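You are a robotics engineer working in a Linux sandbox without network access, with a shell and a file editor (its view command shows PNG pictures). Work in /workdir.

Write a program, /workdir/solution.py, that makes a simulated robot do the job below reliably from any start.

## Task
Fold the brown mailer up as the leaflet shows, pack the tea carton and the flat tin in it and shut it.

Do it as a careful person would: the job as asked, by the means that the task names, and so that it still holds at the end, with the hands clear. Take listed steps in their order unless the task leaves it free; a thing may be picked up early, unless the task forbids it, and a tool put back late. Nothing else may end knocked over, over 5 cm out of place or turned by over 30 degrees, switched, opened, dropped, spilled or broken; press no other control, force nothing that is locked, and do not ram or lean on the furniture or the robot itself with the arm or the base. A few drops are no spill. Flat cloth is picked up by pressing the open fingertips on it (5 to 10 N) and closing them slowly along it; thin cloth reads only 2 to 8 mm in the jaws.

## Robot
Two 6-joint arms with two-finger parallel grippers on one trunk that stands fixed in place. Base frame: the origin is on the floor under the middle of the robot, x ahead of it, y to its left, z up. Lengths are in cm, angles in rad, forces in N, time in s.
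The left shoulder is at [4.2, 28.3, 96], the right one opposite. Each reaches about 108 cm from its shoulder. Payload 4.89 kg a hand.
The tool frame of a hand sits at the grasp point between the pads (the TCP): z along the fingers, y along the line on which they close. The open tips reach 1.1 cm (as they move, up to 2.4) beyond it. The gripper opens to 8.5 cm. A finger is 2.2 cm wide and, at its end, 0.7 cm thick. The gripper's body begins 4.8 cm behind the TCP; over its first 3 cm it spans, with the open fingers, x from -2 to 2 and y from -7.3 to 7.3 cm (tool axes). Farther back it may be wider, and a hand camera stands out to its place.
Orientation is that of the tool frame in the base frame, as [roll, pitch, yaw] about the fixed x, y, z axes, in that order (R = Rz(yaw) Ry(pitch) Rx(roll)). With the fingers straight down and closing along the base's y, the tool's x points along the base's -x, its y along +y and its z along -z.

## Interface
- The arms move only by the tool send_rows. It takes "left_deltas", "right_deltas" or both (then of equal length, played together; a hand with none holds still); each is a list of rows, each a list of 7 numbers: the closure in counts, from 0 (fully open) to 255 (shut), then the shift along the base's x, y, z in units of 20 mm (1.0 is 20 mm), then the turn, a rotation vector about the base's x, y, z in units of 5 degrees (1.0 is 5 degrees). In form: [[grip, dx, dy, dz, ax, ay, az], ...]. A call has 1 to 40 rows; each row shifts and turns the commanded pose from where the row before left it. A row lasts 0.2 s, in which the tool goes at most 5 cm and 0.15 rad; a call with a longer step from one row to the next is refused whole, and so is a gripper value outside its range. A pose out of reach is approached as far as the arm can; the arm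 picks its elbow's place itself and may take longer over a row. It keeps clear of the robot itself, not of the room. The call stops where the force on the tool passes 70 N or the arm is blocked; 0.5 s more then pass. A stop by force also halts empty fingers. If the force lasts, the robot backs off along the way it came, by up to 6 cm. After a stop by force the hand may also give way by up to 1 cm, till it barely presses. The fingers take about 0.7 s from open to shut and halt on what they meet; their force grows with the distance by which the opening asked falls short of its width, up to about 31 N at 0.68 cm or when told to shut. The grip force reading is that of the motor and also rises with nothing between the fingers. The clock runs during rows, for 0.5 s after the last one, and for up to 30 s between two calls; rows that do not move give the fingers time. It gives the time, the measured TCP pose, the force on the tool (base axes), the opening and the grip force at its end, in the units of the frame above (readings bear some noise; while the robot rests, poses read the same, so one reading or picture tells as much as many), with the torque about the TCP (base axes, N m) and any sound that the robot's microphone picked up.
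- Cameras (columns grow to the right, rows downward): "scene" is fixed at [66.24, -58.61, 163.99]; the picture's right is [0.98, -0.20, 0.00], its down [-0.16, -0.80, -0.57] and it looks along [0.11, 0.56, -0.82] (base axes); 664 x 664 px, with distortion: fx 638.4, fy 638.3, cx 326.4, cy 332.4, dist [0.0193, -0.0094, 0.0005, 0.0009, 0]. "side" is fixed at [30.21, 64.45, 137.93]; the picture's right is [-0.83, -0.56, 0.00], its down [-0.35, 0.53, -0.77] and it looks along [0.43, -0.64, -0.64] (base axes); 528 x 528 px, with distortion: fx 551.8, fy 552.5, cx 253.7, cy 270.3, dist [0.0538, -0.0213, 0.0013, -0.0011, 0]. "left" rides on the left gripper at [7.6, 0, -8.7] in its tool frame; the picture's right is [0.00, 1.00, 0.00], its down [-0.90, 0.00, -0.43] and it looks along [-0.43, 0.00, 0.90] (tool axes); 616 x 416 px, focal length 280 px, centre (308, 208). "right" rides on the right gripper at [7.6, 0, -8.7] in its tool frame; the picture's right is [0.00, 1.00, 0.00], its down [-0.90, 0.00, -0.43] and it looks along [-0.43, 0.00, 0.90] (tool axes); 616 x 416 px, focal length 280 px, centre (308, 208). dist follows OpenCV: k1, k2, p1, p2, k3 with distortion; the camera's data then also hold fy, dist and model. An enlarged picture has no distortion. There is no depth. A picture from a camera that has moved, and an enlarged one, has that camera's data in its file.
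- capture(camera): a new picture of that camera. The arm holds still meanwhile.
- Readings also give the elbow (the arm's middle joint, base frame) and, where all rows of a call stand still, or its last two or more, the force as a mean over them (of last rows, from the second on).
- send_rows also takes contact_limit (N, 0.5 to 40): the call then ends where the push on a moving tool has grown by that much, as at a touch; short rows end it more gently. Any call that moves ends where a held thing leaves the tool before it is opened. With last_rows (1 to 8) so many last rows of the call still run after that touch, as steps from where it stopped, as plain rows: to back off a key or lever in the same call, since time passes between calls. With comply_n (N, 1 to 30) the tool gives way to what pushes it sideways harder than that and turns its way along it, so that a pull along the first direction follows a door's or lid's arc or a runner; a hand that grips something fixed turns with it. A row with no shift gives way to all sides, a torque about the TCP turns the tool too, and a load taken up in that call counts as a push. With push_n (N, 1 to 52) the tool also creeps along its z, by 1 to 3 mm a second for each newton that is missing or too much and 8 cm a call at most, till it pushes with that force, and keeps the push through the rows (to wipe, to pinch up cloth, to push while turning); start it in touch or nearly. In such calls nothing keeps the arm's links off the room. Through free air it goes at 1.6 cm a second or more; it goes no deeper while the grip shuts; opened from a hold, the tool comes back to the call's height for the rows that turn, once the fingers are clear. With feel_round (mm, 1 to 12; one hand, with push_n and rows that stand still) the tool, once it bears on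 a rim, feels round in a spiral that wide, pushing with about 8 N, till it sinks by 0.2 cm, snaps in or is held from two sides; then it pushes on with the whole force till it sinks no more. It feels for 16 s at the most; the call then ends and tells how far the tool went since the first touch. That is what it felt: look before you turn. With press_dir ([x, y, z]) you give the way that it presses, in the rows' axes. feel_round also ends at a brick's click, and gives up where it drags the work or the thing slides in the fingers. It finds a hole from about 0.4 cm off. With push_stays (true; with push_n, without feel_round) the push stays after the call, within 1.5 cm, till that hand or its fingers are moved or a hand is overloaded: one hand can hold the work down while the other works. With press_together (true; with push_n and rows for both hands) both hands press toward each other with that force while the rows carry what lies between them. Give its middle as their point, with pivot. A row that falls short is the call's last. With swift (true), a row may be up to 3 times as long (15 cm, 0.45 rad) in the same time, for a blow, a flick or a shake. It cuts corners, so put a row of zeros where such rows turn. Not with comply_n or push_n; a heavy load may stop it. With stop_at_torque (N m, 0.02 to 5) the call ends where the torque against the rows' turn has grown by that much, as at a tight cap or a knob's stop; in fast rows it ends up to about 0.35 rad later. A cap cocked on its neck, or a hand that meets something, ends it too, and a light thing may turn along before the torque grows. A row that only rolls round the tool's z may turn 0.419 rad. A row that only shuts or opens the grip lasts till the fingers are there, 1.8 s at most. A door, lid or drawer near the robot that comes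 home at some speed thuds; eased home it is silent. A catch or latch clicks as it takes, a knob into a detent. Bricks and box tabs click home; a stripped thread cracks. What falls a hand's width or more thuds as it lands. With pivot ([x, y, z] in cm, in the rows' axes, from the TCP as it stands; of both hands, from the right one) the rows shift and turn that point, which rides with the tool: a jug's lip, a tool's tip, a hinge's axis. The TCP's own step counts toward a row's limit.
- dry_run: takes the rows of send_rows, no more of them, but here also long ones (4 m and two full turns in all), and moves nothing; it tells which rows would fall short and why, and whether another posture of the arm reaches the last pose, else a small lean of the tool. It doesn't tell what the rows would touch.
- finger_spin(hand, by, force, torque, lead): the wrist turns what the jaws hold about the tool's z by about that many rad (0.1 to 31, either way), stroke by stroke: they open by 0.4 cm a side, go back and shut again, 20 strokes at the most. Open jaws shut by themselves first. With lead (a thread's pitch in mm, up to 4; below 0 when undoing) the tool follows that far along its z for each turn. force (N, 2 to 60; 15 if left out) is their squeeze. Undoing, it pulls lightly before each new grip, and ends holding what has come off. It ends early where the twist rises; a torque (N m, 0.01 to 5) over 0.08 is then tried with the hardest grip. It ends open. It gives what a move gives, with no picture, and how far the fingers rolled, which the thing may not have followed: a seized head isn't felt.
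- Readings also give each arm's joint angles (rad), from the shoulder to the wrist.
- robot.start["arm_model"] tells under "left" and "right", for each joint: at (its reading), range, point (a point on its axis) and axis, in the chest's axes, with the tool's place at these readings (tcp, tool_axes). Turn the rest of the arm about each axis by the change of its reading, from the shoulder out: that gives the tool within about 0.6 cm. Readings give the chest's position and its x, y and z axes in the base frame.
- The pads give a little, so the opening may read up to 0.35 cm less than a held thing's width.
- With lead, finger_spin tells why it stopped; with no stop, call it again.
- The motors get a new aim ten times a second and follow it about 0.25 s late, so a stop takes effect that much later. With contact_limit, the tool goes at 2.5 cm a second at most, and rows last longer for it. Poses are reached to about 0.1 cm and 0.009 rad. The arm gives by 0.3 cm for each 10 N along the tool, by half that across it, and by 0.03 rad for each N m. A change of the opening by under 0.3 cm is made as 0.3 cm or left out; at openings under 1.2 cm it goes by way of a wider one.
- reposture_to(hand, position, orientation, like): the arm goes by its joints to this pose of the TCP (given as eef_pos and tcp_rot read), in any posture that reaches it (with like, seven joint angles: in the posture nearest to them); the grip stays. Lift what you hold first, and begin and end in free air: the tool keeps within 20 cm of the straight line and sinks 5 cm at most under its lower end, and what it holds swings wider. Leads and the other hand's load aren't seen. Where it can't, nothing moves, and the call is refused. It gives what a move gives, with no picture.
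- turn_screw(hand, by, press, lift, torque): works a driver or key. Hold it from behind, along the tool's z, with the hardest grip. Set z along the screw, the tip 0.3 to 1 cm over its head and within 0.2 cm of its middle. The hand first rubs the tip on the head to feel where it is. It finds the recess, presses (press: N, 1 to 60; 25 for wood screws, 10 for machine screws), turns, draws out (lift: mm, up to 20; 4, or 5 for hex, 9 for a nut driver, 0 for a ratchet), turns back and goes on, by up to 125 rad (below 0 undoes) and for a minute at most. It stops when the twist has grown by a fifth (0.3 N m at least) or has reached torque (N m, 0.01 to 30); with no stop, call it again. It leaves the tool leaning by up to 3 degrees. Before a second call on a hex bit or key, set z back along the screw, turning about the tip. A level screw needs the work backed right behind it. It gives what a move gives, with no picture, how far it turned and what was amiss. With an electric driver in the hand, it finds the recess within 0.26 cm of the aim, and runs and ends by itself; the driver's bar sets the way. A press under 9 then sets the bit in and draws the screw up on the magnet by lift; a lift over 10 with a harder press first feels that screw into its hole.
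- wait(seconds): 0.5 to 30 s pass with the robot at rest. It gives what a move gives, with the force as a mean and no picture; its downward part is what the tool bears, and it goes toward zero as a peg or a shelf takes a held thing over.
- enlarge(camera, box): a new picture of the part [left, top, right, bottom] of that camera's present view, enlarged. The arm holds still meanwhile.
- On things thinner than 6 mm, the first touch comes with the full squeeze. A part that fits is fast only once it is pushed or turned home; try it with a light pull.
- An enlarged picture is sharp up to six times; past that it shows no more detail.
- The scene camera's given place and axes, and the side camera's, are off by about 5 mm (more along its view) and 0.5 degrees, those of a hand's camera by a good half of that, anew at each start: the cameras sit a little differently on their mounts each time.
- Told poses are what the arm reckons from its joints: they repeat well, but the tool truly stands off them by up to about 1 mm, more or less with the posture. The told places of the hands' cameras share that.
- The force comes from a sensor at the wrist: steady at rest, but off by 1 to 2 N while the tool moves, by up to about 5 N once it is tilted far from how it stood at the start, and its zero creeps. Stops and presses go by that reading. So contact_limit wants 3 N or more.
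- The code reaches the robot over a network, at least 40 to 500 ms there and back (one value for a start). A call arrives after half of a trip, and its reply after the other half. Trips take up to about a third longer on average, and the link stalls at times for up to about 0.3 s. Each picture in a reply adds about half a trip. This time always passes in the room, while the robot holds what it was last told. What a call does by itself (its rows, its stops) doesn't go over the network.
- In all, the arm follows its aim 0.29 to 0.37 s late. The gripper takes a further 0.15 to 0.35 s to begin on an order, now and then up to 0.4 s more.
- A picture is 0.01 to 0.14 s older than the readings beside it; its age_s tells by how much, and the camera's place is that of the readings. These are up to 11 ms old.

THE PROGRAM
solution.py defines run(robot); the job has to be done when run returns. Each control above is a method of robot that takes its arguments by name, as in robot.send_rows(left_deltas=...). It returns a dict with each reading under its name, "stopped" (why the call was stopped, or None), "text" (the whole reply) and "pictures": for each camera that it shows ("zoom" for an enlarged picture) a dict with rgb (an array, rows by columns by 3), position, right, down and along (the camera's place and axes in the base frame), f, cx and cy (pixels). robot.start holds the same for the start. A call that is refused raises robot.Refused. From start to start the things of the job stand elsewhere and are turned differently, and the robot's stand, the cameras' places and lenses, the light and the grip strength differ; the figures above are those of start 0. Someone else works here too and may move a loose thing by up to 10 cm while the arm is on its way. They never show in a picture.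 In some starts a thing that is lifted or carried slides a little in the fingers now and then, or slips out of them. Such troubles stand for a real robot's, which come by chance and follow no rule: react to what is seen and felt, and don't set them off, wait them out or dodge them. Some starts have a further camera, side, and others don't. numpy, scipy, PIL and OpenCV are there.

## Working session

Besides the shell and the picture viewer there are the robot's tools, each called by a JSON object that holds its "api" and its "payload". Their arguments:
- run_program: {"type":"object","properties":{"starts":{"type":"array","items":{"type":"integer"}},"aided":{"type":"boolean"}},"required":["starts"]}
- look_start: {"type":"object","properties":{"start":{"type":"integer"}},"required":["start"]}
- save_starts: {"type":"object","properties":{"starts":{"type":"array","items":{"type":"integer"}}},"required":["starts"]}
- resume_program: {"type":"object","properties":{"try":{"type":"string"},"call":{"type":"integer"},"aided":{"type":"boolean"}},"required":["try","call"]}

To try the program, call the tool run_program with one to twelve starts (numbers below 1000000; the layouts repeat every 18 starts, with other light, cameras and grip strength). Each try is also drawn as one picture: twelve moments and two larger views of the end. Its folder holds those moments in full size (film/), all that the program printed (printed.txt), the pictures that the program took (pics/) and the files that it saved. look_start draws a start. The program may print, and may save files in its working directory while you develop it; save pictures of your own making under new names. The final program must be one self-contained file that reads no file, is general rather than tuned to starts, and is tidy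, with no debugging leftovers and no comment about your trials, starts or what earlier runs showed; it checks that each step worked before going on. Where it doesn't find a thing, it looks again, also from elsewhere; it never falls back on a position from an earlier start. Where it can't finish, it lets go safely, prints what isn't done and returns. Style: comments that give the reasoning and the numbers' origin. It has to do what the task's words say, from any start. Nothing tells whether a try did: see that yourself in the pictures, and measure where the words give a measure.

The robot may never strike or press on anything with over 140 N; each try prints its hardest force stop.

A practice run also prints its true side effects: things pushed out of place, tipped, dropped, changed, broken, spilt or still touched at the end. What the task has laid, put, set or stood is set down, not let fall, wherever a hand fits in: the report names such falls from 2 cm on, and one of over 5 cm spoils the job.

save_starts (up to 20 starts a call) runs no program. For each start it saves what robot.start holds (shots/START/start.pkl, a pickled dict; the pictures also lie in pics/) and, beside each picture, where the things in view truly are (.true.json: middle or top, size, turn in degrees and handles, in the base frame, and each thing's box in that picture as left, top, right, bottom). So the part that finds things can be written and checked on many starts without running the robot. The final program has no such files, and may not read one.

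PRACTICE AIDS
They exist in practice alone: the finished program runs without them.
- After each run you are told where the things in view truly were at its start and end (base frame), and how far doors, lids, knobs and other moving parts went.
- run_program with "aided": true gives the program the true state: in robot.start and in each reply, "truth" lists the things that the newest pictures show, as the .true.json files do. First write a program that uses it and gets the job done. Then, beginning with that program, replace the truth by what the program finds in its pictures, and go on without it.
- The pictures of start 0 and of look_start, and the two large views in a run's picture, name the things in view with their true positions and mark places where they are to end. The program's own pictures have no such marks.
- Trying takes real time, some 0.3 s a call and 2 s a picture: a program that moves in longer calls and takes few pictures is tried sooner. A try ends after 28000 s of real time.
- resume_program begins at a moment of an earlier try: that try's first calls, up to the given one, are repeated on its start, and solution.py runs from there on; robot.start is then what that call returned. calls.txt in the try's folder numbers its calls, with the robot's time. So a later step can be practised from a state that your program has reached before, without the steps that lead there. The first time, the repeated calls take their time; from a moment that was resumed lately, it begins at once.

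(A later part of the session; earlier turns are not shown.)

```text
truly, parts that move: brown mailer left inner wall turns from 90 (shut) to 0 (open) degrees: 0 at the start, 0 to 109.3 on the way, 90.2 at the end; brown mailer left wall top turns from 90 (shut) to 0 (open) degrees: 0 at the start, -0.5 to 98.9 on the way, 89.2 at the end; brown mailer left outer wall turns from 90 (shut) to 0 (open) degrees: -0 at the start, -0 to 90.2 on the way, 89.6 at the end; brown mailer left front ear turns from 90 (shut) to 0 (open) degrees: -0 at the start, -41.2 to 143.8 on the way, 89.5 at the end; brown mailer right lid wing turns from 90 (shut) to 0 (open) degrees: 0 at the start, 0 to 163.9 on the way, 93.6 at the end; brown mailer left back ear turns from 90 (shut) to 0 (open) degrees: 0 at the start, -37.8 to 152.6 on the way, 89.5 at the end; brown mailer tuck flap turns from 90 (shut) to 0 (open) degrees: -0 at the start, -0 to 115.2 on the way, 88.2 at the end; brown mailer right back ear turns from 90 (shut) to 0 (open) degrees: 0 at the start, -37.8 to 151.6 on the way, 89.5 at the end
lay_tea: the jaws are empty
The mailer is folded, packed and shut.

start 21657: the program ran to its end; ended at 736 s after 311 calls; force stops 0; side effects: none; picture: runs/048_start21657/film.png
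truly, at the start (base frame, cm): brown mailer middle [37.3, -9.6, 74.1], turned -93.0 degrees; tea carton middle [41.3, 24.7, 75.0], turned 154.0 degrees; brown mailer inside top [37.7, -9.6, 74.3], turned -93.0 degrees; flat tin middle [42.5, -42.4, 74.9], turned -111.0 degrees; mailer leaflet middle [80.3, -2.2, 87.3], turned -79.0 degrees; brown mailer left lid wing middle [55.0, -0.1, 74.1], turned to 0.0 degrees (shut 90.0, open 0.0); brown mailer tuck flap middle [62.7, -10.8, 74.1], turned to -0.0 degrees (shut 90.0, open 0.0); brown mailer left back ear middle [46.4, 1.2, 74.1], turned to 0.0 degrees (shut 90.0, open 0.0); brown mailer lid middle [54.5, -10.4, 74.1], turned to -0.0 degrees (shut 90.0, open 0.0); brown mailer back wall middle [46.0, -10.0, 74.1], turned to -0.0 degrees (shut 90.0, open 0.0); brown mailer left wall top middle [38.0, 6.1, 74.1], turned to 0.0 degrees (shut 90.0, open 0.0); brown mailer left inner wall middle [38.2, 9.6, 74.1], turned to 0.0 degrees (shut 90.0, open 0.0); brown mailer left outer wall middle [37.8, 2.7, 74.1], turned to -0.0 degrees (shut 90.0, open 0.0); brown mailer right lid wing middle [54.0, -20.6, 74.1], turned to 0.0 degrees (shut 90.0, open 0.0); brown mailer right inner wall middle [36.4, -28.7, 74.1], turned to 0.0 degrees (shut 90.0, open 0.0); brown mailer right back ear middle [45.3, -21.2, 74.1], turned to 0.0 degrees (shut 90.0, open 0.0)
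truly, at the end (base frame, cm): brown mailer middle [46.9, -8.1, 74.1], turned -90.0 degrees; tea carton middle [47.1, -7.2, 75.3], turned 91.0 degrees; brown mailer inside top [47.3, -8.1, 74.3], turned -90.0 degrees; flat tin middle [47.3, -7.9, 77.2], turned 180.0 degrees; brown mailer right wall top middle [46.8, -16.9, 80.4], turned to 92.6 degrees (shut 90.0, open 0.0); brown mailer right outer wall middle [46.8, -17.2, 77.3], turned to 89.6 degrees (shut 90.0, open 0.0); brown mailer right back ear middle [49.9, -16.9, 77.1], turned to 89.5 degrees (shut 90.0, open 0.0); brown mailer right lid wing middle [47.0, -16.0, 77.9], turned to 92.0 degrees (shut 90.0, open 0.0); brown mailer right inner wall middle [46.8, -16.5, 77.3], turned to 86.7 degrees (shut 90.0, open 0.0); brown mailer right front ear middle [43.7, -16.9, 77.2], turned to 89.5 degrees (shut 90.0, open 0.0); brown mailer lid middle [46.9, -8.1, 80.2], turned to 91.3 degrees (shut 90.0, open 0.0); green t-shirt middle [61.7, 50.3, 77.7], its own corners (two of the hem, then the upper outer ends) [[60.7, 41.9, 74.2], [58.9, 51.0, 74.2], [71.8, 51.9, 74.1], [54.2, 44.5, 74.1]], the middle of its top edge [68.6, 59.1, 74.7], 17% lying open; brown mailer back wall middle [52.4, -8.1, 77.3], turned to 91.2 degrees (shut 90.0, open 0.0); brown mailer tuck flap middle [41.6, -8.1, 77.2], turned to 88.3 degrees (shut 90.0, open 0.0); brown mailer front wall middle [41.3, -8.1, 77.3], turned to 89.2 degrees (shut 90.0, open 0.0); brown mailer left wall top middle [46.9, 0.7, 80.5], turned to 89.2 degrees (shut 90.0, open 0.0)
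truly, parts that move: brown mailer left lid wing turns from 90 (shut) to 0 (open) degrees: 0 at the start, 0 to 157.4 on the way, 90.8 at the end; brown mailer tuck flap turns from 90 (shut) to 0 (open) degrees: -0 at the start, -0 to 110.8 on the way, 88.3 at the end; brown mailer left back ear turns from 90 (shut) to 0 (open) degrees: 0 at the start, -34.8 to 152.7 on the way, 89.5 at the end; brown mailer lid turns from 90 (shut) to 0 (open) degrees: -0 at the start, -4.6 to 91.3 on the way, 91.3 at the end; brown mailer back wall turns from 90 (shut) to 0 (open) degrees: -0 at the start, -0 to 149.8 on the way, 91.2 at the end; brown mailer left wall top turns from 90 (shut) to 0 (open) degrees: 0 at the start, -0.5 to 99.3 on the way, 89.2 at the end; brown mailer left inner wall turns from 90 (shut) to 0 (open) degrees: 0 at the start, 0 to 109.2 on the way, 90.2 at the end; brown mailer left outer wall turns from 90 (shut) to 0 (open) degrees: -0 at the start, -0 to 90.4 on the way, 89.6 at the end
The mailer is folded, packed and shut.

start 21676: the program ran to its end; ended at 695 s after 313 calls; force stops 0; side effects: none; picture: runs/048_start21676/film.png
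truly, at the start (base frame, cm): brown mailer middle [54.2, 1.5, 74.1], turned -108.0 degrees; tea carton middle [55.9, 32.2, 75.0], turned -52.0 degrees; brown mailer inside top [54.5, 1.4, 74.3], turned -108.0 degrees; flat tin middle [56.4, -32.9, 74.9], turned -126.0 degrees; brown mailer left inner wall middle [60.1, 19.7, 74.1], turned to 0.0 degrees (shut 90.0, open 0.0); brown mailer right lid wing middle [67.4, -13.6, 74.1], turned to 0.0 degrees (shut 90.0, open 0.0); brown mailer left wall top middle [59.1, 16.5, 74.1], turned to 0.0 degrees (shut 90.0, open 0.0); brown mailer right back ear middle [58.8, -11.8, 74.1], turned to 0.0 degrees (shut 90.0, open 0.0); brown mailer left outer wall middle [58.0, 13.2, 74.1], turned to -0.0 degrees (shut 90.0, open 0.0); brown mailer left front ear middle [49.5, 14.8, 74.1], turned to -0.0 degrees (shut 90.0, open 0.0); brown mailer right inner wall middle [48.2, -16.7, 74.1], turned to 0.0 degrees (shut 90.0, open 0.0); brown mailer right wall top middle [49.3, -13.4, 74.1], turned to 0.0 degrees (shut 90.0, open 0.0); brown mailer left back ear middle [65.8, 9.5, 74.1], turned to 0.0 degrees (shut 90.0, open 0.0); brown mailer right outer wall middle [50.4, -10.1, 74.1], turned to -0.0 degrees (shut 90.0, open 0.0); brown mailer lid middle [70.6, -3.8, 74.1], turned to -0.0 degrees (shut 90.0, open 0.0); brown mailer tuck flap middle [78.3, -6.4, 74.1], turned to -0.0 degrees (shut 90.0, open 0.0)
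truly, at the end (base frame, cm): brown mailer middle [52.5, -1.5, 74.1], turned -91.0 degrees; tea carton middle [52.8, -0.5, 75.3], turned -89.0 degrees; brown mailer inside top [52.9, -1.5, 74.3], turned -91.0 degrees; flat tin middle [53.2, -1.4, 77.2], turned 180.0 degrees; brown mailer right wall top middle [52.4, -10.3, 80.5], turned to 90.2 degrees (shut 90.0, open 0.0); brown mailer right outer wall middle [52.4, -10.6, 77.3], turned to 89.6 degrees (shut 90.0, open 0.0); brown mailer right back ear middle [55.5, -10.3, 77.1], turned to 89.5 degrees (shut 90.0, open 0.0); brown mailer right lid wing middle [52.5, -9.5, 77.9], turned to 89.1 degrees (shut 90.0, open 0.0); brown mailer right inner wall middle [52.4, -9.9, 77.4], turned to 89.2 degrees (shut 90.0, open 0.0); brown mailer left wall top middle [52.6, 7.3, 80.4], turned to 91.0 degrees (shut 90.0, open 0.0); brown mailer right front ear middle [49.3, -10.2, 77.2], turned to 89.5 degrees (shut 90.0, open 0.0); brown mailer left outer wall middle [52.6, 7.6, 77.3], turned to 89.6 degrees (shut 90.0, open 0.0); brown mailer left back ear middle [55.7, 7.2, 77.1], turned to 89.5 degrees (shut 90.0, open 0.0); brown mailer left inner wall middle [52.6, 6.9, 77.3], turned to 88.4 degrees (shut 90.0, open 0.0); brown mailer left lid wing middle [52.7, 6.4, 77.9], turned to 92.2 degrees (shut 90.0, open 0.0); brown mailer left front ear middle [49.5, 7.3, 77.2], turned to 89.5 degrees (shut 90.0, open 0.0)
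truly, parts that move: brown mailer left inner wall turns from 90 (shut) to 0 (open) degrees: 0 at the start, 0 to 99.2 on the way, 88.4 at the end; brown mailer right lid wing turns from 90 (shut) to 0 (open) degrees: 0 at the start, 0 to 157.6 on the way, 89.1 at the end; brown mailer left wall top turns from 90 (shut) to 0 (open) degrees: 0 at the start, -0.4 to 99.1 on the way, 91 at the end; brown mailer right back ear turns from 90 (shut) to 0 (open) degrees: 0 at the start, -30.2 to 152.4 on the way, 89.5 at the end; brown mailer left outer wall turns from 90 (shut) to 0 (open) degrees: -0 at the start, -0 to 90.3 on the way, 89.6 at the end; brown mailer left front ear turns from 90 (shut) to 0 (open) degrees: -0 at the start, -34.1 to 147.1 on the way, 89.5 at the end; brown mailer right inner wall turns from 90 (shut) to 0 (open) degrees: 0 at the start, 0 to 107.1 on the way, 89.2 at the end; brown mailer right wall top turns from 90 (shut) to 0 (open) degrees: 0 at the start, -0.5 to 99.1 on the way, 90.2 at the end
The mailer is folded, packed and shut.

start 21695: the program ran to its end; ended at 678 s after 313 calls; force stops 0; side effects: none; picture: runs/048_start21695/film.png
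truly, at the start (base frame, cm): brown mailer middle [37.6, -1.0, 74.1], turned -62.0 degrees; tea carton middle [37.8, 32.9, 75.0], turned 33.0 degrees; brown mailer inside top [38.0, -0.8, 74.3], turned -62.0 degrees; flat tin middle [42.1, -40.8, 74.9], turned 17.0 degrees; brown mailer right inner wall middle [46.8, -17.8, 74.1], turned to 0.0 degrees (shut 90.0, open 0.0); brown mailer left lid wing middle [47.9, 16.3, 74.1], turned to 0.0 degrees (shut 90.0, open 0.0); brown mailer right wall top middle [45.1, -14.8, 74.1], turned to 0.0 degrees (shut 90.0, open 0.0); brown mailer tuck flap middle [60.0, 11.2, 74.1], turned to -0.0 degrees (shut 90.0, open 0.0); brown mailer lid middle [52.8, 7.3, 74.1], turned to -0.0 degrees (shut 90.0, open 0.0); brown mailer left back ear middle [39.8, 13.0, 74.1], turned to 0.0 degrees (shut 90.0, open 0.0); brown mailer right back ear middle [50.5, -6.7, 74.1], turned to 0.0 degrees (shut 90.0, open 0.0); brown mailer right outer wall middle [43.5, -11.7, 74.1], turned to -0.0 degrees (shut 90.0, open 0.0); brown mailer back wall middle [45.3, 3.2, 74.1], turned to -0.0 degrees (shut 90.0, open 0.0); brown mailer right lid wing middle [57.7, -1.7, 74.1], turned to 0.0 degrees (shut 90.0, open 0.0); brown mailer right front ear middle [35.4, -14.9, 74.1], turned to -0.0 degrees (shut 90.0, open 0.0); brown mailer left outer wall middle [31.8, 9.8, 74.1], turned to -0.0 degrees (shut 90.0, open 0.0)
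truly, at the end (base frame, cm): brown mailer middle [47.4, 0.1, 74.1], turned -89.0 degrees; tea carton middle [47.5, 0.7, 75.3], turned 93.0 degrees; brown mailer inside top [47.8, 0.1, 74.3], turned -89.0 degrees; flat tin middle [47.9, 0.3, 77.2], turned 1.0 degrees; brown mailer left wall top middle [47.2, 8.9, 80.4], turned to 92.8 degrees (shut 90.0, open 0.0); brown mailer right wall top middle [47.5, -8.6, 80.5], turned to 89.7 degrees (shut 90.0, open 0.0); green t-shirt middle [61.7, 50.2, 77.7], its own corners (two of the hem, then the upper outer ends) [[60.7, 41.9, 74.2], [58.9, 50.9, 74.2], [71.8, 51.9, 74.1], [54.2, 44.5, 74.1]], the middle of its top edge [68.6, 59.0, 74.7], 17% lying open; brown mailer left outer wall middle [47.2, 9.2, 77.3], turned to 89.6 degrees (shut 90.0, open 0.0); brown mailer right outer wall middle [47.5, -9.0, 77.3], turned to 89.6 degrees (shut 90.0, open 0.0); brown mailer left back ear middle [50.2, 9.0, 77.1], turned to 89.5 degrees (shut 90.0, open 0.0); brown mailer right back ear middle [50.5, -8.6, 77.1], turned to 89.5 degrees (shut 90.0, open 0.0); brown mailer left inner wall middle [47.2, 8.5, 77.3], turned to 86.6 degrees (shut 90.0, open 0.0); brown mailer left lid wing middle [47.3, 8.0, 77.9], turned to 92.3 degrees (shut 90.0, open 0.0); brown mailer right inner wall middle [47.5, -8.3, 77.4], turned to 89.6 degrees (shut 90.0, open 0.0); brown mailer right lid wing middle [47.6, -7.7, 77.9], turned to 93.0 degrees (shut 90.0, open 0.0); brown mailer right front ear middle [44.4, -8.7, 77.2], turned to 89.5 degrees (shut 90.0, open 0.0)
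truly, parts that move: brown mailer right inner wall turns from 90 (shut) to 0 (open) degrees: 0 at the start, 0 to 110 on the way, 89.6 at the end; brown mailer left lid wing turns from 90 (shut) to 0 (open) degrees: 0 at the start, 0 to 158.2 on the way, 92.3 at the end; brown mailer right wall top turns from 90 (shut) to 0 (open) degrees: 0 at the start, -0.5 to 99.4 on the way, 89.7 at the end; brown mailer tuck flap turns from 90 (shut) to 0 (open) degrees: -0 at the start, -0 to 110.1 on the way, 88.2 at the end; brown mailer lid turns from 90 (shut) to 0 (open) degrees: -0 at the start, -4.3 to 91.4 on the way, 91.3 at the end; brown mailer left back ear turns from 90 (shut) to 0 (open) degrees: 0 at the start, -38 to 148.7 on the way, 89.5 at the end; brown mailer right back ear turns from 90 (shut) to 0 (open) degrees: 0 at the start, -38 to 152 on the way, 89.5 at the end; brown mailer right outer wall turns from 90 (shut) to 0 (open) degrees: -0 at the start, -0 to 90.4 on the way, 89.6 at the end
The mailer is folded, packed and shut.

start 21714: the program ran to its end; ended at 807 s after 406 calls; force stops 0; side effects: none; picture: runs/048_start21714/film.png
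truly, at the start (base frame, cm): brown mailer middle [55.0, -3.1, 74.1], turned -74.0 degrees; tea carton middle [54.1, 31.9, 75.0], turned -71.0 degrees; brown mailer inside top [55.4, -3.0, 74.3], turned -74.0 degrees; flat tin middle [55.7, -34.0, 74.9], turned 17.0 degrees; brown mailer right inner wall middle [60.3, -21.6, 74.1], turned to 0.0 degrees (shut 90.0, open 0.0); brown mailer right wall top middle [59.4, -18.3, 74.1], turned to 0.0 degrees (shut 90.0, open 0.0); brown mailer right front ear middle [49.9, -16.3, 74.1], turned to -0.0 degrees (shut 90.0, open 0.0); brown mailer right outer wall middle [58.4, -14.9, 74.1], turned to -0.0 degrees (shut 90.0, open 0.0); brown mailer left lid wing middle [68.7, 11.5, 74.1], turned to 0.0 degrees (shut 90.0, open 0.0); brown mailer left back ear middle [60.1, 10.0, 74.1], turned to 0.0 degrees (shut 90.0, open 0.0); brown mailer right back ear middle [66.3, -11.5, 74.1], turned to 0.0 degrees (shut 90.0, open 0.0); brown mailer front wall middle [46.7, -5.6, 74.1], turned to 0.0 degrees (shut 90.0, open 0.0); brown mailer left inner wall middle [49.7, 15.3, 74.1], turned to 0.0 degrees (shut 90.0, open 0.0); brown mailer left wall top middle [50.6, 12.0, 74.1], turned to 0.0 degrees (shut 90.0, open 0.0); brown mailer left outer wall middle [51.6, 8.6, 74.1], turned to -0.0 degrees (shut 90.0, open 0.0); brown mailer lid middle [71.6, 1.6, 74.1], turned to -0.0 degrees (shut 90.0, open 0.0)
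truly, at the end (base frame, cm): brown mailer middle [53.6, -0.7, 74.1], turned -88.0 degrees; tea carton middle [53.9, -0.1, 75.3], turned -86.0 degrees; brown mailer inside top [54.0, -0.7, 74.3], turned -88.0 degrees; brown mailer right wall top middle [54.0, -9.4, 80.5], turned to 89.8 degrees (shut 90.0, open 0.0); brown mailer left wall top middle [53.2, 8.1, 80.5], turned to 89.8 degrees (shut 90.0, open 0.0); brown mailer right outer wall middle [54.0, -9.8, 77.3], turned to 89.6 degrees (shut 90.0, open 0.0); brown mailer right back ear middle [57.0, -9.3, 77.1], turned to 89.5 degrees (shut 90.0, open 0.0); brown mailer right lid wing middle [54.1, -8.6, 77.9], turned to 89.9 degrees (shut 90.0, open 0.0); brown mailer right inner wall middle [54.0, -9.1, 77.4], turned to 89.5 degrees (shut 90.0, open 0.0); brown mailer right front ear middle [50.9, -9.6, 77.2], turned to 89.5 degrees (shut 90.0, open 0.0); brown mailer left back ear middle [56.3, 8.2, 77.1], turned to 89.5 degrees (shut 90.0, open 0.0); brown mailer left outer wall middle [53.2, 8.4, 77.3], turned to 89.6 degrees (shut 90.0, open 0.0); brown mailer left lid wing middle [53.4, 7.3, 77.9], turned to 90.1 degrees (shut 90.0, open 0.0); brown mailer left inner wall middle [53.3, 7.7, 77.4], turned to 89.5 degrees (shut 90.0, open 0.0); brown mailer left front ear middle [50.1, 7.9, 77.2], turned to 89.5 degrees (shut 90.0, open 0.0); brown mailer lid middle [53.6, -0.7, 80.2], turned to 91.3 degrees (shut 90.0, open 0.0)
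truly, parts that move: brown mailer right inner wall turns from 90 (shut) to 0 (open) degrees: 0 at the start, 0 to 99.7 on the way, 89.5 at the end; brown mailer right wall top turns from 90 (shut) to 0 (open) degrees: 0 at the start, -0.5 to 99 on the way, 89.8 at the end; brown mailer right front ear turns from 90 (shut) to 0 (open) degrees: -0 at the start, -41.7 to 146.7 on the way, 89.5 at the end; brown mailer right outer wall turns from 90 (shut) to 0 (open) degrees: -0 at the start, -0 to 90.4 on the way, 89.6 at the end; brown mailer left lid wing turns from 90 (shut) to 0 (open) degrees: 0 at the start, 0 to 156.9 on the way, 90.1 at the end; brown mailer left back ear turns from 90 (shut) to 0 (open) degrees: 0 at the start, -30.5 to 149.3 on the way, 89.5 at the end; brown mailer right back ear turns from 90 (shut) to 0 (open) degrees: 0 at the start, -30.5 to 153.8 on the way, 89.5 at the end; brown mailer front wall turns from 90 (shut) to 0 (open) degrees: 0 at the start, -2.7 to 151.8 on the way, 89.2 at the end
lay_tea: the jaws are empty
lay_tin: the flat tin has been moved
lay_tin: the jaws are empty
The mailer is folded, packed and shut.

start 21733: the program ran to its end; ended at 781 s after 315 calls; force stops 0; side effects: none; picture: runs/048_start21733/film.png
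truly, at the start (base frame, cm): brown mailer middle [37.8, 2.3, 74.1], turned -123.0 degrees; tea carton middle [41.7, 30.8, 75.0], turned -50.0 degrees; brown mailer inside top [38.2, 2.1, 74.3], turned -123.0 degrees; flat tin middle [39.9, -29.5, 74.9], turned -163.0 degrees; brown mailer left inner wall middle [48.4, 18.3, 74.1], turned to 0.0 degrees (shut 90.0, open 0.0); brown mailer left wall top middle [46.5, 15.4, 74.1], turned to 0.0 degrees (shut 90.0, open 0.0); brown mailer left outer wall middle [44.6, 12.5, 74.1], turned to -0.0 degrees (shut 90.0, open 0.0); brown mailer left back ear middle [51.1, 6.9, 74.1], turned to 0.0 degrees (shut 90.0, open 0.0); mailer leaflet middle [80.9, 9.4, 87.3], turned -89.0 degrees; brown mailer left front ear middle [36.8, 16.3, 74.1], turned to -0.0 degrees (shut 90.0, open 0.0); brown mailer left lid wing middle [57.9, 1.4, 74.1], turned to 0.0 degrees (shut 90.0, open 0.0); brown mailer right lid wing middle [46.7, -15.8, 74.1], turned to 0.0 degrees (shut 90.0, open 0.0); brown mailer tuck flap middle [59.1, -11.7, 74.1], turned to -0.0 degrees (shut 90.0, open 0.0); brown mailer lid middle [52.3, -7.2, 74.1], turned to -0.0 degrees (shut 90.0, open 0.0); green t-shirt middle [61.7, 60.2, 77.7], its own corners (two of the hem, then the upper outer ends) [[60.7, 51.9, 74.2], [58.9, 60.9, 74.2], [71.8, 61.9, 74.1], [54.2, 54.5, 74.1]], the middle of its top edge [68.6, 69.0, 74.7], 17% lying open; brown mailer back wall middle [45.1, -2.5, 74.1], turned to -0.0 degrees (shut 90.0, open 0.0)
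truly, at the end (base frame, cm): tea carton middle [47.6, 0.8, 75.3], turned -88.0 degrees; flat tin middle [48.0, -0.1, 77.2], turned -179.0 degrees; brown mailer right wall top middle [47.4, -9.0, 80.5], turned to 88.9 degrees (shut 90.0, open 0.0); brown mailer left wall top middle [47.3, 8.6, 80.4], turned to 90.5 degrees (shut 90.0, open 0.0); brown mailer right outer wall middle [47.4, -9.3, 77.3], turned to 89.6 degrees (shut 90.0, open 0.0); brown mailer right back ear middle [50.4, -9.0, 77.1], turned to 89.5 degrees (shut 90.0, open 0.0); brown mailer left outer wall middle [47.3, 8.9, 77.3], turned to 89.6 degrees (shut 90.0, open 0.0); brown mailer right lid wing middle [47.5, -8.2, 77.9], turned to 89.9 degrees (shut 90.0, open 0.0); brown mailer right inner wall middle [47.4, -8.6, 77.4], turned to 90.5 degrees (shut 90.0, open 0.0); brown mailer left back ear middle [50.3, 8.6, 77.1], turned to 89.5 degrees (shut 90.0, open 0.0); brown mailer left lid wing middle [47.4, 7.7, 77.9], turned to 90.9 degrees (shut 90.0, open 0.0); brown mailer left inner wall middle [47.3, 8.2, 77.3], turned to 88.8 degrees (shut 90.0, open 0.0); brown mailer left front ear middle [44.1, 8.5, 77.2], turned to 89.5 degrees (shut 90.0, open 0.0); brown mailer lid middle [47.3, -0.2, 80.2], turned to 91.3 degrees (shut 90.0, open 0.0); green t-shirt middle [61.7, 60.2, 77.7], its own corners (two of the hem, then the upper outer ends) [[60.7, 51.9, 74.2], [58.9, 60.9, 74.2], [71.8, 61.9, 74.1], [54.2, 54.5, 74.1]], the middle of its top edge [68.6, 69.0, 74.7], 17% lying open; brown mailer back wall middle [52.8, -0.2, 77.3], turned to 91.2 degrees (shut 90.0, open 0.0)
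truly, parts that move: brown mailer left inner wall turns from 90 (shut) to 0 (open) degrees: 0 at the start, 0 to 101 on the way, 88.8 at the end; brown mailer left wall top turns from 90 (shut) to 0 (open) degrees: 0 at the start, -0.5 to 99 on the way, 90.5 at the end; brown mailer left outer wall turns from 90 (shut) to 0 (open) degrees: -0 at the start, -0 to 90.3 on the way, 89.6 at the end; brown mailer left back ear turns from 90 (shut) to 0 (open) degrees: 0 at the start, -27.8 to 151.5 on the way, 89.5 at the end; brown mailer left front ear turns from 90 (shut) to 0 (open) degrees: -0 at the start, -38.9 to 145.3 on the way, 89.5 at the end; brown mailer left lid wing turns from 90 (shut) to 0 (open) degrees: 0 at the start, 0 to 157.1 on the way, 90.9 at the end; brown mailer right lid wing turns from 90 (shut) to 0 (open) degrees: 0 at the start, 0 to 158.4 on the way, 89.9 at the end; brown mailer tuck flap turns from 90 (shut) to 0 (open) degrees: -0 at the start, -0 to 111.8 on the way, 88.3 at the end
The mailer is folded, packed and shut.

start 21752: the program ran to its end; ended at 726 s after 311 calls; force stops 0; side effects: none; picture: runs/048_start21752/film.png
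truly, at the start (base frame, cm): brown mailer middle [59.3, -0.6, 74.1], turned -69.0 degrees; tea carton middle [58.1, 31.5, 75.0], turned -64.0 degrees; brown mailer inside top [59.7, -0.5, 74.3], turned -69.0 degrees; flat tin middle [62.0, -36.5, 74.9], turned 155.0 degrees; brown mailer right inner wall middle [66.3, -18.4, 74.1], turned to 0.0 degrees (shut 90.0, open 0.0); brown mailer right wall top middle [65.0, -15.3, 74.1], turned to 0.0 degrees (shut 90.0, open 0.0); brown mailer right outer wall middle [63.8, -12.0, 74.1], turned to -0.0 degrees (shut 90.0, open 0.0); brown mailer right front ear middle [55.4, -14.2, 74.1], turned to -0.0 degrees (shut 90.0, open 0.0); brown mailer right back ear middle [71.3, -7.9, 74.1], turned to 0.0 degrees (shut 90.0, open 0.0); brown mailer left inner wall middle [52.3, 17.2, 74.1], turned to 0.0 degrees (shut 90.0, open 0.0); brown mailer left wall top middle [53.5, 14.0, 74.1], turned to 0.0 degrees (shut 90.0, open 0.0); brown mailer left outer wall middle [54.8, 10.8, 74.1], turned to -0.0 degrees (shut 90.0, open 0.0); brown mailer right lid wing middle [79.1, -3.9, 74.1], turned to 0.0 degrees (shut 90.0, open 0.0); brown mailer left back ear middle [63.2, 12.9, 74.1], turned to 0.0 degrees (shut 90.0, open 0.0); brown mailer left front ear middle [47.2, 6.7, 74.1], turned to -0.0 degrees (shut 90.0, open 0.0); brown mailer front wall middle [51.2, -3.8, 74.1], turned to 0.0 degrees (shut 90.0, open 0.0)
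truly, at the end (base frame, cm): brown mailer middle [55.3, -2.0, 74.1], turned -89.0 degrees; tea carton middle [55.6, -1.2, 75.3], turned -87.0 degrees; brown mailer inside top [55.7, -2.0, 74.3], turned -89.0 degrees; flat tin middle [56.0, -2.1, 77.2], turned -179.0 degrees; brown mailer right wall top middle [55.5, -10.8, 80.5], turned to 89.6 degrees (shut 90.0, open 0.0); brown mailer right outer wall middle [55.5, -11.1, 77.3], turned to 89.6 degrees (shut 90.0, open 0.0); brown mailer right back ear middle [58.5, -10.7, 77.1], turned to 89.5 degrees (shut 90.0, open 0.0); brown mailer right inner wall middle [55.5, -10.4, 77.4], turned to 89.8 degrees (shut 90.0, open 0.0); brown mailer right lid wing middle [55.6, -9.9, 77.9], turned to 92.7 degrees (shut 90.0, open 0.0); brown mailer right front ear middle [52.4, -10.9, 77.2], turned to 89.5 degrees (shut 90.0, open 0.0); brown mailer left wall top middle [55.1, 6.7, 80.4], turned to 92.2 degrees (shut 90.0, open 0.0); brown mailer left outer wall middle [55.0, 7.1, 77.3], turned to 89.6 degrees (shut 90.0, open 0.0); brown mailer left back ear middle [58.1, 6.8, 77.1], turned to 89.5 degrees (shut 90.0, open 0.0); brown mailer left lid wing middle [55.2, 5.9, 77.9], turned to 90.1 degrees (shut 90.0, open 0.0); brown mailer left inner wall middle [55.1, 6.4, 77.3], turned to 87.1 degrees (shut 90.0, open 0.0); brown mailer left front ear middle [51.9, 6.7, 77.2], turned to 89.5 degrees (shut 90.0, open 0.0)
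truly, parts that move: brown mailer right inner wall turns from 90 (shut) to 0 (open) degrees: 0 at the start, 0 to 108.9 on the way, 89.8 at the end; brown mailer right wall top turns from 90 (shut) to 0 (open) degrees: 0 at the start, -0.5 to 99.2 on the way, 89.6 at the end; brown mailer right outer wall turns from 90 (shut) to 0 (open) degrees: -0 at the start, -0 to 90.4 on the way, 89.6 at the end; brown mailer right front ear turns from 90 (shut) to 0 (open) degrees: -0 at the start, -45.5 to 146.3 on the way, 89.5 at the end; brown mailer right back ear turns from 90 (shut) to 0 (open) degrees: 0 at the start, -29.1 to 152.2 on the way, 89.5 at the end; brown mailer left inner wall turns from 90 (shut) to 0 (open) degrees: 0 at the start, 0 to 108.2 on the way, 87.1 at the end; brown mailer left wall top turns from 90 (shut) to 0 (open) degrees: 0 at the start, -0.5 to 99.3 on the way, 92.2 at the end; brown mailer left outer wall turns from 90 (shut) to 0 (open) degrees: -0 at the start, -0.7 to 90.3 on the way, 89.6 at the end
The mailer is folded, packed and shut.

start 21771: the program ran to its end; ended at 747 s after 314 calls; force stops 0; side effects: none; picture: runs/048_start21771/film.png
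truly, at the start (base frame, cm): brown mailer middle [34.8, -1.6, 74.1], turned -58.0 degrees; tea carton middle [34.4, 35.1, 75.0], turned -79.0 degrees; brown mailer inside top [35.1, -1.4, 74.3], turned -58.0 degrees; flat tin middle [37.5, -28.0, 74.9], turned 96.0 degrees; mailer leaflet middle [74.2, 9.0, 87.3], turned -87.0 degrees; brown mailer tuck flap middle [56.4, 11.8, 74.1], turned to -0.0 degrees (shut 90.0, open 0.0); brown mailer left lid wing middle [44.0, 16.2, 74.1], turned to 0.0 degrees (shut 90.0, open 0.0); brown mailer lid middle [49.4, 7.5, 74.1], turned to -0.0 degrees (shut 90.0, open 0.0); brown mailer right inner wall middle [44.8, -17.9, 74.1], turned to 0.0 degrees (shut 90.0, open 0.0); brown mailer right lid wing middle [54.9, -1.3, 74.1], turned to 0.0 degrees (shut 90.0, open 0.0); brown mailer right wall top middle [43.0, -15.0, 74.1], turned to 0.0 degrees (shut 90.0, open 0.0); brown mailer left back ear middle [36.1, 12.4, 74.1], turned to 0.0 degrees (shut 90.0, open 0.0); brown mailer back wall middle [42.2, 3.0, 74.1], turned to -0.0 degrees (shut 90.0, open 0.0); brown mailer right back ear middle [47.9, -6.6, 74.1], turned to 0.0 degrees (shut 90.0, open 0.0); brown mailer right outer wall middle [41.2, -12.0, 74.1], turned to -0.0 degrees (shut 90.0, open 0.0)
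truly, at the end (base frame, cm): brown mailer middle [44.4, 3.0, 74.1], turned -88.0 degrees; tea carton middle [44.9, 3.6, 75.3], turned 94.0 degrees; brown mailer inside top [44.8, 3.0, 74.3], turned -88.0 degrees; flat tin middle [45.0, 3.2, 77.2], turned 2.0 degrees; brown mailer left wall top middle [44.2, 11.7, 80.5], turned to 90.0 degrees (shut 90.0, open 0.0); brown mailer left back ear middle [47.2, 11.8, 77.1], turned to 89.5 degrees (shut 90.0, open 0.0); brown mailer left outer wall middle [44.2, 12.1, 77.3], turned to 89.6 degrees (shut 90.0, open 0.0); brown mailer left lid wing middle [44.3, 10.9, 77.9], turned to 90.1 degrees (shut 90.0, open 0.0); brown mailer left inner wall middle [44.2, 11.4, 77.4], turned to 89.4 degrees (shut 90.0, open 0.0); brown mailer left front ear middle [41.0, 11.6, 77.2], turned to 89.5 degrees (shut 90.0, open 0.0); brown mailer right wall top middle [44.7, -5.8, 80.5], turned to 90.1 degrees (shut 90.0, open 0.0); brown mailer right outer wall middle [44.7, -6.1, 77.3], turned to 89.6 degrees (shut 90.0, open 0.0); brown mailer right back ear middle [47.7, -5.7, 77.1], turned to 89.5 degrees (shut 90.0, open 0.0); brown mailer right inner wall middle [44.6, -5.4, 77.4], turned to 89.3 degrees (shut 90.0, open 0.0); brown mailer right lid wing middle [44.7, -4.9, 77.9], turned to 91.9 degrees (shut 90.0, open 0.0); brown mailer right front ear middle [41.5, -5.9, 77.2], turned to 89.5 degrees (shut 90.0, open 0.0)
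truly, parts that move: brown mailer tuck flap turns from 90 (shut) to 0 (open) degrees: -0 at the start, -0 to 114.1 on the way, 88.2 at the end; brown mailer left lid wing turns from 90 (shut) to 0 (open) degrees: 0 at the start, 0 to 156.3 on the way, 90.1 at the end; brown mailer lid turns from 90 (shut) to 0 (open) degrees: -0 at the start, -5.5 to 91.4 on the way, 91.4 at the end; brown mailer right inner wall turns from 90 (shut) to 0 (open) degrees: 0 at the start, 0 to 109.5 on the way, 89.3 at the end; brown mailer right lid wing turns from 90 (shut) to 0 (open) degrees: 0 at the start, 0 to 162.8 on the way, 91.9 at the end; brown mailer right wall top turns from 90 (shut) to 0 (open) degrees: 0 at the start, -0.5 to 99.4 on the way, 90.1 at the end; brown mailer left back ear turns from 90 (shut) to 0 (open) degrees: 0 at the start, -28.6 to 146.6 on the way, 89.5 at the end; brown mailer back wall turns from 90 (shut) to 0 (open) degrees: -0 at the start, -0 to 148.4 on the way, 91.1 at the end
The mailer is folded, packed and shut.

start 21790: the program ran to its end; ended at 738 s after 336 calls; force stops 0; side effects: none; picture: runs/048_start21790/film.png
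truly, at the start (base frame, cm): brown mailer middle [44.9, -6.5, 74.1], turned -63.0 degrees; tea carton middle [42.6, 29.5, 75.0], turned -48.0 degrees; brown mailer inside top [45.3, -6.4, 74.3], turned -63.0 degrees; flat tin middle [47.2, -34.6, 74.9], turned -121.0 degrees; brown mailer right inner wall middle [53.6, -23.7, 74.1], turned to 0.0 degrees (shut 90.0, open 0.0); brown mailer right wall top middle [52.0, -20.6, 74.1], turned to 0.0 degrees (shut 90.0, open 0.0); brown mailer right outer wall middle [50.5, -17.5, 74.1], turned to -0.0 degrees (shut 90.0, open 0.0); brown mailer right back ear middle [57.6, -12.7, 74.1], turned to 0.0 degrees (shut 90.0, open 0.0); brown mailer right front ear middle [42.3, -20.4, 74.1], turned to -0.0 degrees (shut 90.0, open 0.0); brown mailer left lid wing middle [55.7, 10.4, 74.1], turned to 0.0 degrees (shut 90.0, open 0.0); brown mailer right lid wing middle [65.0, -7.9, 74.1], turned to 0.0 degrees (shut 90.0, open 0.0); brown mailer tuck flap middle [67.6, 4.9, 74.1], turned to -0.0 degrees (shut 90.0, open 0.0); brown mailer left back ear middle [47.5, 7.3, 74.1], turned to 0.0 degrees (shut 90.0, open 0.0); brown mailer lid middle [60.3, 1.2, 74.1], turned to -0.0 degrees (shut 90.0, open 0.0); brown mailer back wall middle [52.7, -2.6, 74.1], turned to -0.0 degrees (shut 90.0, open 0.0); brown mailer front wall middle [37.2, -10.5, 74.1], turned to 0.0 degrees (shut 90.0, open 0.0)
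truly, at the end (base frame, cm): brown mailer middle [54.7, -1.7, 74.1], turned -90.0 degrees; tea carton middle [54.9, -0.9, 75.3], turned -88.0 degrees; brown mailer inside top [55.1, -1.7, 74.3], turned -90.0 degrees; flat tin middle [55.2, -1.2, 77.2], turned -179.0 degrees; brown mailer right wall top middle [54.8, -10.5, 80.5], turned to 87.9 degrees (shut 90.0, open 0.0); brown mailer right outer wall middle [54.8, -10.8, 77.3], turned to 89.6 degrees (shut 90.0, open 0.0); brown mailer right back ear middle [57.8, -10.5, 77.1], turned to 89.5 degrees (shut 90.0, open 0.0); brown mailer right lid wing middle [54.9, -9.7, 77.9], turned to 90.6 degrees (shut 90.0, open 0.0); brown mailer right inner wall middle [54.8, -10.1, 77.4], turned to 91.5 degrees (shut 90.0, open 0.0); brown mailer right front ear middle [51.6, -10.5, 77.2], turned to 89.5 degrees (shut 90.0, open 0.0); brown mailer left wall top middle [54.6, 7.0, 80.5], turned to 89.2 degrees (shut 90.0, open 0.0); brown mailer left outer wall middle [54.6, 7.4, 77.3], turned to 89.6 degrees (shut 90.0, open 0.0); brown mailer left back ear middle [57.7, 7.0, 77.1], turned to 89.5 degrees (shut 90.0, open 0.0); brown mailer left inner wall middle [54.6, 6.6, 77.4], turned to 90.1 degrees (shut 90.0, open 0.0); green t-shirt middle [66.7, 55.2, 77.7], its own corners (two of the hem, then the upper outer ends) [[65.7, 46.9, 74.2], [63.9, 55.9, 74.2], [76.8, 56.9, 74.1], [59.2, 49.5, 74.1]], the middle of its top edge [73.6, 64.0, 74.7], 17% lying open; brown mailer left lid wing middle [54.8, 6.2, 77.9], turned to 90.6 degrees (shut 90.0, open 0.0)
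truly, parts that move: brown mailer right inner wall turns from 90 (shut) to 0 (open) degrees: 0 at the start, 0 to 109.5 on the way, 91.5 at the end; brown mailer right wall top turns from 90 (shut) to 0 (open) degrees: 0 at the start, -0.5 to 99.3 on the way, 87.9 at the end; brown mailer right outer wall turns from 90 (shut) to 0 (open) degrees: -0 at the start, -0 to 90.3 on the way, 89.6 at the end; brown mailer right back ear turns from 90 (shut) to 0 (open) degrees: 0 at the start, -28 to 151.5 on the way, 89.5 at the end; brown mailer right front ear turns from 90 (shut) to 0 (open) degrees: -0 at the start, -36.5 to 148.6 on the way, 89.5 at the end; brown mailer left lid wing turns from 90 (shut) to 0 (open) degrees: 0 at the start, 0 to 157.7 on the way, 90.6 at the end; brown mailer right lid wing turns from 90 (shut) to 0 (open) degrees: 0 at the start, 0 to 159.1 on the way, 90.6 at the end; brown mailer tuck flap turns from 90 (shut) to 0 (open) degrees: -0 at the start, -0 to 110.5 on the way, 88.3 at the end
lay_tin: the jaws are empty
The mailer is folded, packed and shut.

start 21809: the program ran to its end; ended at 787 s after 323 calls; force stops 0; side effects: none; picture: runs/048_start21809/film.png
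truly, at the start (base frame, cm): brown mailer middle [58.9, -9.8, 74.1], turned -83.0 degrees; tea carton middle [68.1, 33.9, 75.0], turned 32.0 degrees; brown mailer inside top [59.3, -9.7, 74.3], turned -83.0 degrees; flat tin middle [63.4, -38.1, 74.9], turned 90.0 degrees; brown mailer right inner wall middle [61.3, -28.8, 74.1], turned to 0.0 degrees (shut 90.0, open 0.0); brown mailer right wall top middle [60.9, -25.4, 74.1], turned to 0.0 degrees (shut 90.0, open 0.0); brown mailer right outer wall middle [60.5, -21.9, 74.1], turned to -0.0 degrees (shut 90.0, open 0.0); brown mailer right front ear middle [51.8, -21.9, 74.1], turned to -0.0 degrees (shut 90.0, open 0.0); brown mailer right back ear middle [68.8, -19.8, 74.1], turned to 0.0 degrees (shut 90.0, open 0.0); brown mailer left inner wall middle [56.5, 9.3, 74.1], turned to 0.0 degrees (shut 90.0, open 0.0); brown mailer left lid wing middle [74.8, 2.6, 74.1], turned to 0.0 degrees (shut 90.0, open 0.0); brown mailer left back ear middle [66.0, 2.4, 74.1], turned to 0.0 degrees (shut 90.0, open 0.0); brown mailer front wall middle [50.3, -10.8, 74.1], turned to -0.0 degrees (shut 90.0, open 0.0); brown mailer left wall top middle [56.9, 5.9, 74.1], turned to 0.0 degrees (shut 90.0, open 0.0); brown mailer left outer wall middle [57.4, 2.4, 74.1], turned to -0.0 degrees (shut 90.0, open 0.0); brown mailer back wall middle [67.6, -8.7, 74.1], turned to -0.0 degrees (shut 90.0, open 0.0)
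truly, at the end (base frame, cm): brown mailer middle [59.2, 0.2, 74.1], turned -88.0 degrees; tea carton middle [59.3, 0.9, 75.3], turned -87.0 degrees; brown mailer inside top [59.6, 0.2, 74.3], turned -88.0 degrees; flat tin middle [59.6, 0.4, 77.2], turned 2.0 degrees; brown mailer left wall top middle [58.9, 8.9, 80.5], turned to 89.1 degrees (shut 90.0, open 0.0); brown mailer right wall top middle [59.4, -8.6, 80.5], turned to 88.0 degrees (shut 90.0, open 0.0); brown mailer left outer wall middle [58.9, 9.3, 77.3], turned to 89.6 degrees (shut 90.0, open 0.0); brown mailer right outer wall middle [59.4, -9.0, 77.3], turned to 89.6 degrees (shut 90.0, open 0.0); brown mailer left back ear middle [62.0, 9.0, 77.1], turned to 89.5 degrees (shut 90.0, open 0.0); brown mailer left lid wing middle [59.1, 8.1, 77.9], turned to 89.5 degrees (shut 90.0, open 0.0); brown mailer left inner wall middle [58.9, 8.5, 77.4], turned to 90.3 degrees (shut 90.0, open 0.0); brown mailer right inner wall middle [59.4, -8.2, 77.4], turned to 91.4 degrees (shut 90.0, open 0.0); brown mailer right front ear middle [56.3, -8.7, 77.2], turned to 89.5 degrees (shut 90.0, open 0.0); brown mailer left front ear middle [55.8, 8.8, 77.2], turned to 89.5 degrees (shut 90.0, open 0.0); brown mailer right back ear middle [62.4, -8.5, 77.1], turned to 89.5 degrees (shut 90.0, open 0.0); brown mailer right lid wing middle [59.5, -7.7, 77.9], turned to 92.4 degrees (shut 90.0, open 0.0)
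truly, parts that move: brown mailer right inner wall turns from 90 (shut) to 0 (open) degrees: 0 at the start, 0 to 109.2 on the way, 91.4 at the end; brown mailer right wall top turns from 90 (shut) to 0 (open) degrees: 0 at the start, -0.4 to 99.3 on the way, 88 at the end; brown mailer right outer wall turns from 90 (shut) to 0 (open) degrees: -0 at the start, -0 to 90.4 on the way, 89.6 at the end; brown mailer right front ear turns from 90 (shut) to 0 (open) degrees: -0 at the start, -33.6 to 147.9 on the way, 89.5 at the end; brown mailer right back ear turns from 90 (shut) to 0 (open) degrees: 0 at the start, -36.2 to 152.8 on the way, 89.5 at the end; brown mailer left inner wall turns from 90 (shut) to 0 (open) degrees: 0 at the start, 0 to 108.2 on the way, 90.3 at the end; brown mailer left lid wing turns from 90 (shut) to 0 (open) degrees: 0 at the start, 0 to 156 on the way, 89.5 at the end; brown mailer left back ear turns from 90 (shut) to 0 (open) degrees: 0 at the start, -36.2 to 149.5 on the way, 89.5 at the end
The mailer is folded, packed and shut.
```

```bash
cd /workdir; cat > dev/endsheet.py <<'EOF'
"""for each run of a batch: the view from above after packing, and the last look"""
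import sys,glob,cv2,numpy as np
ims=[]
for d in sorted(glob.glob(f'runs/{sys.argv[1]}_start*')):
    ps=sorted(glob.glob(d+'/pics/*.png')); pair=[]
    for p in (ps[-9],ps[-1]):
        im=cv2.imread(p)[10:230,178:438]; im=np.clip(im*(110/im.mean()),0,255).astype(np.uint8)
        cv2.putText(im,d.split('start')[1]+' '+p.split('/')[-1][:-4],(3,14),0,0.45,(0,255,255),1); pair.append(im)
    ims.append(np.hstack(pair))
while len(ims)%3: ims.append(np.zeros_like(ims[0]))
cv2.imwrite(sys.argv[2],np.vstack([np.hstack(ims[i:i+3]) for i in range(0,len(ims),3)]))
EOF
python dev/endsheet.py 048 dev/out/end048.png
```

```text
(no output)
```

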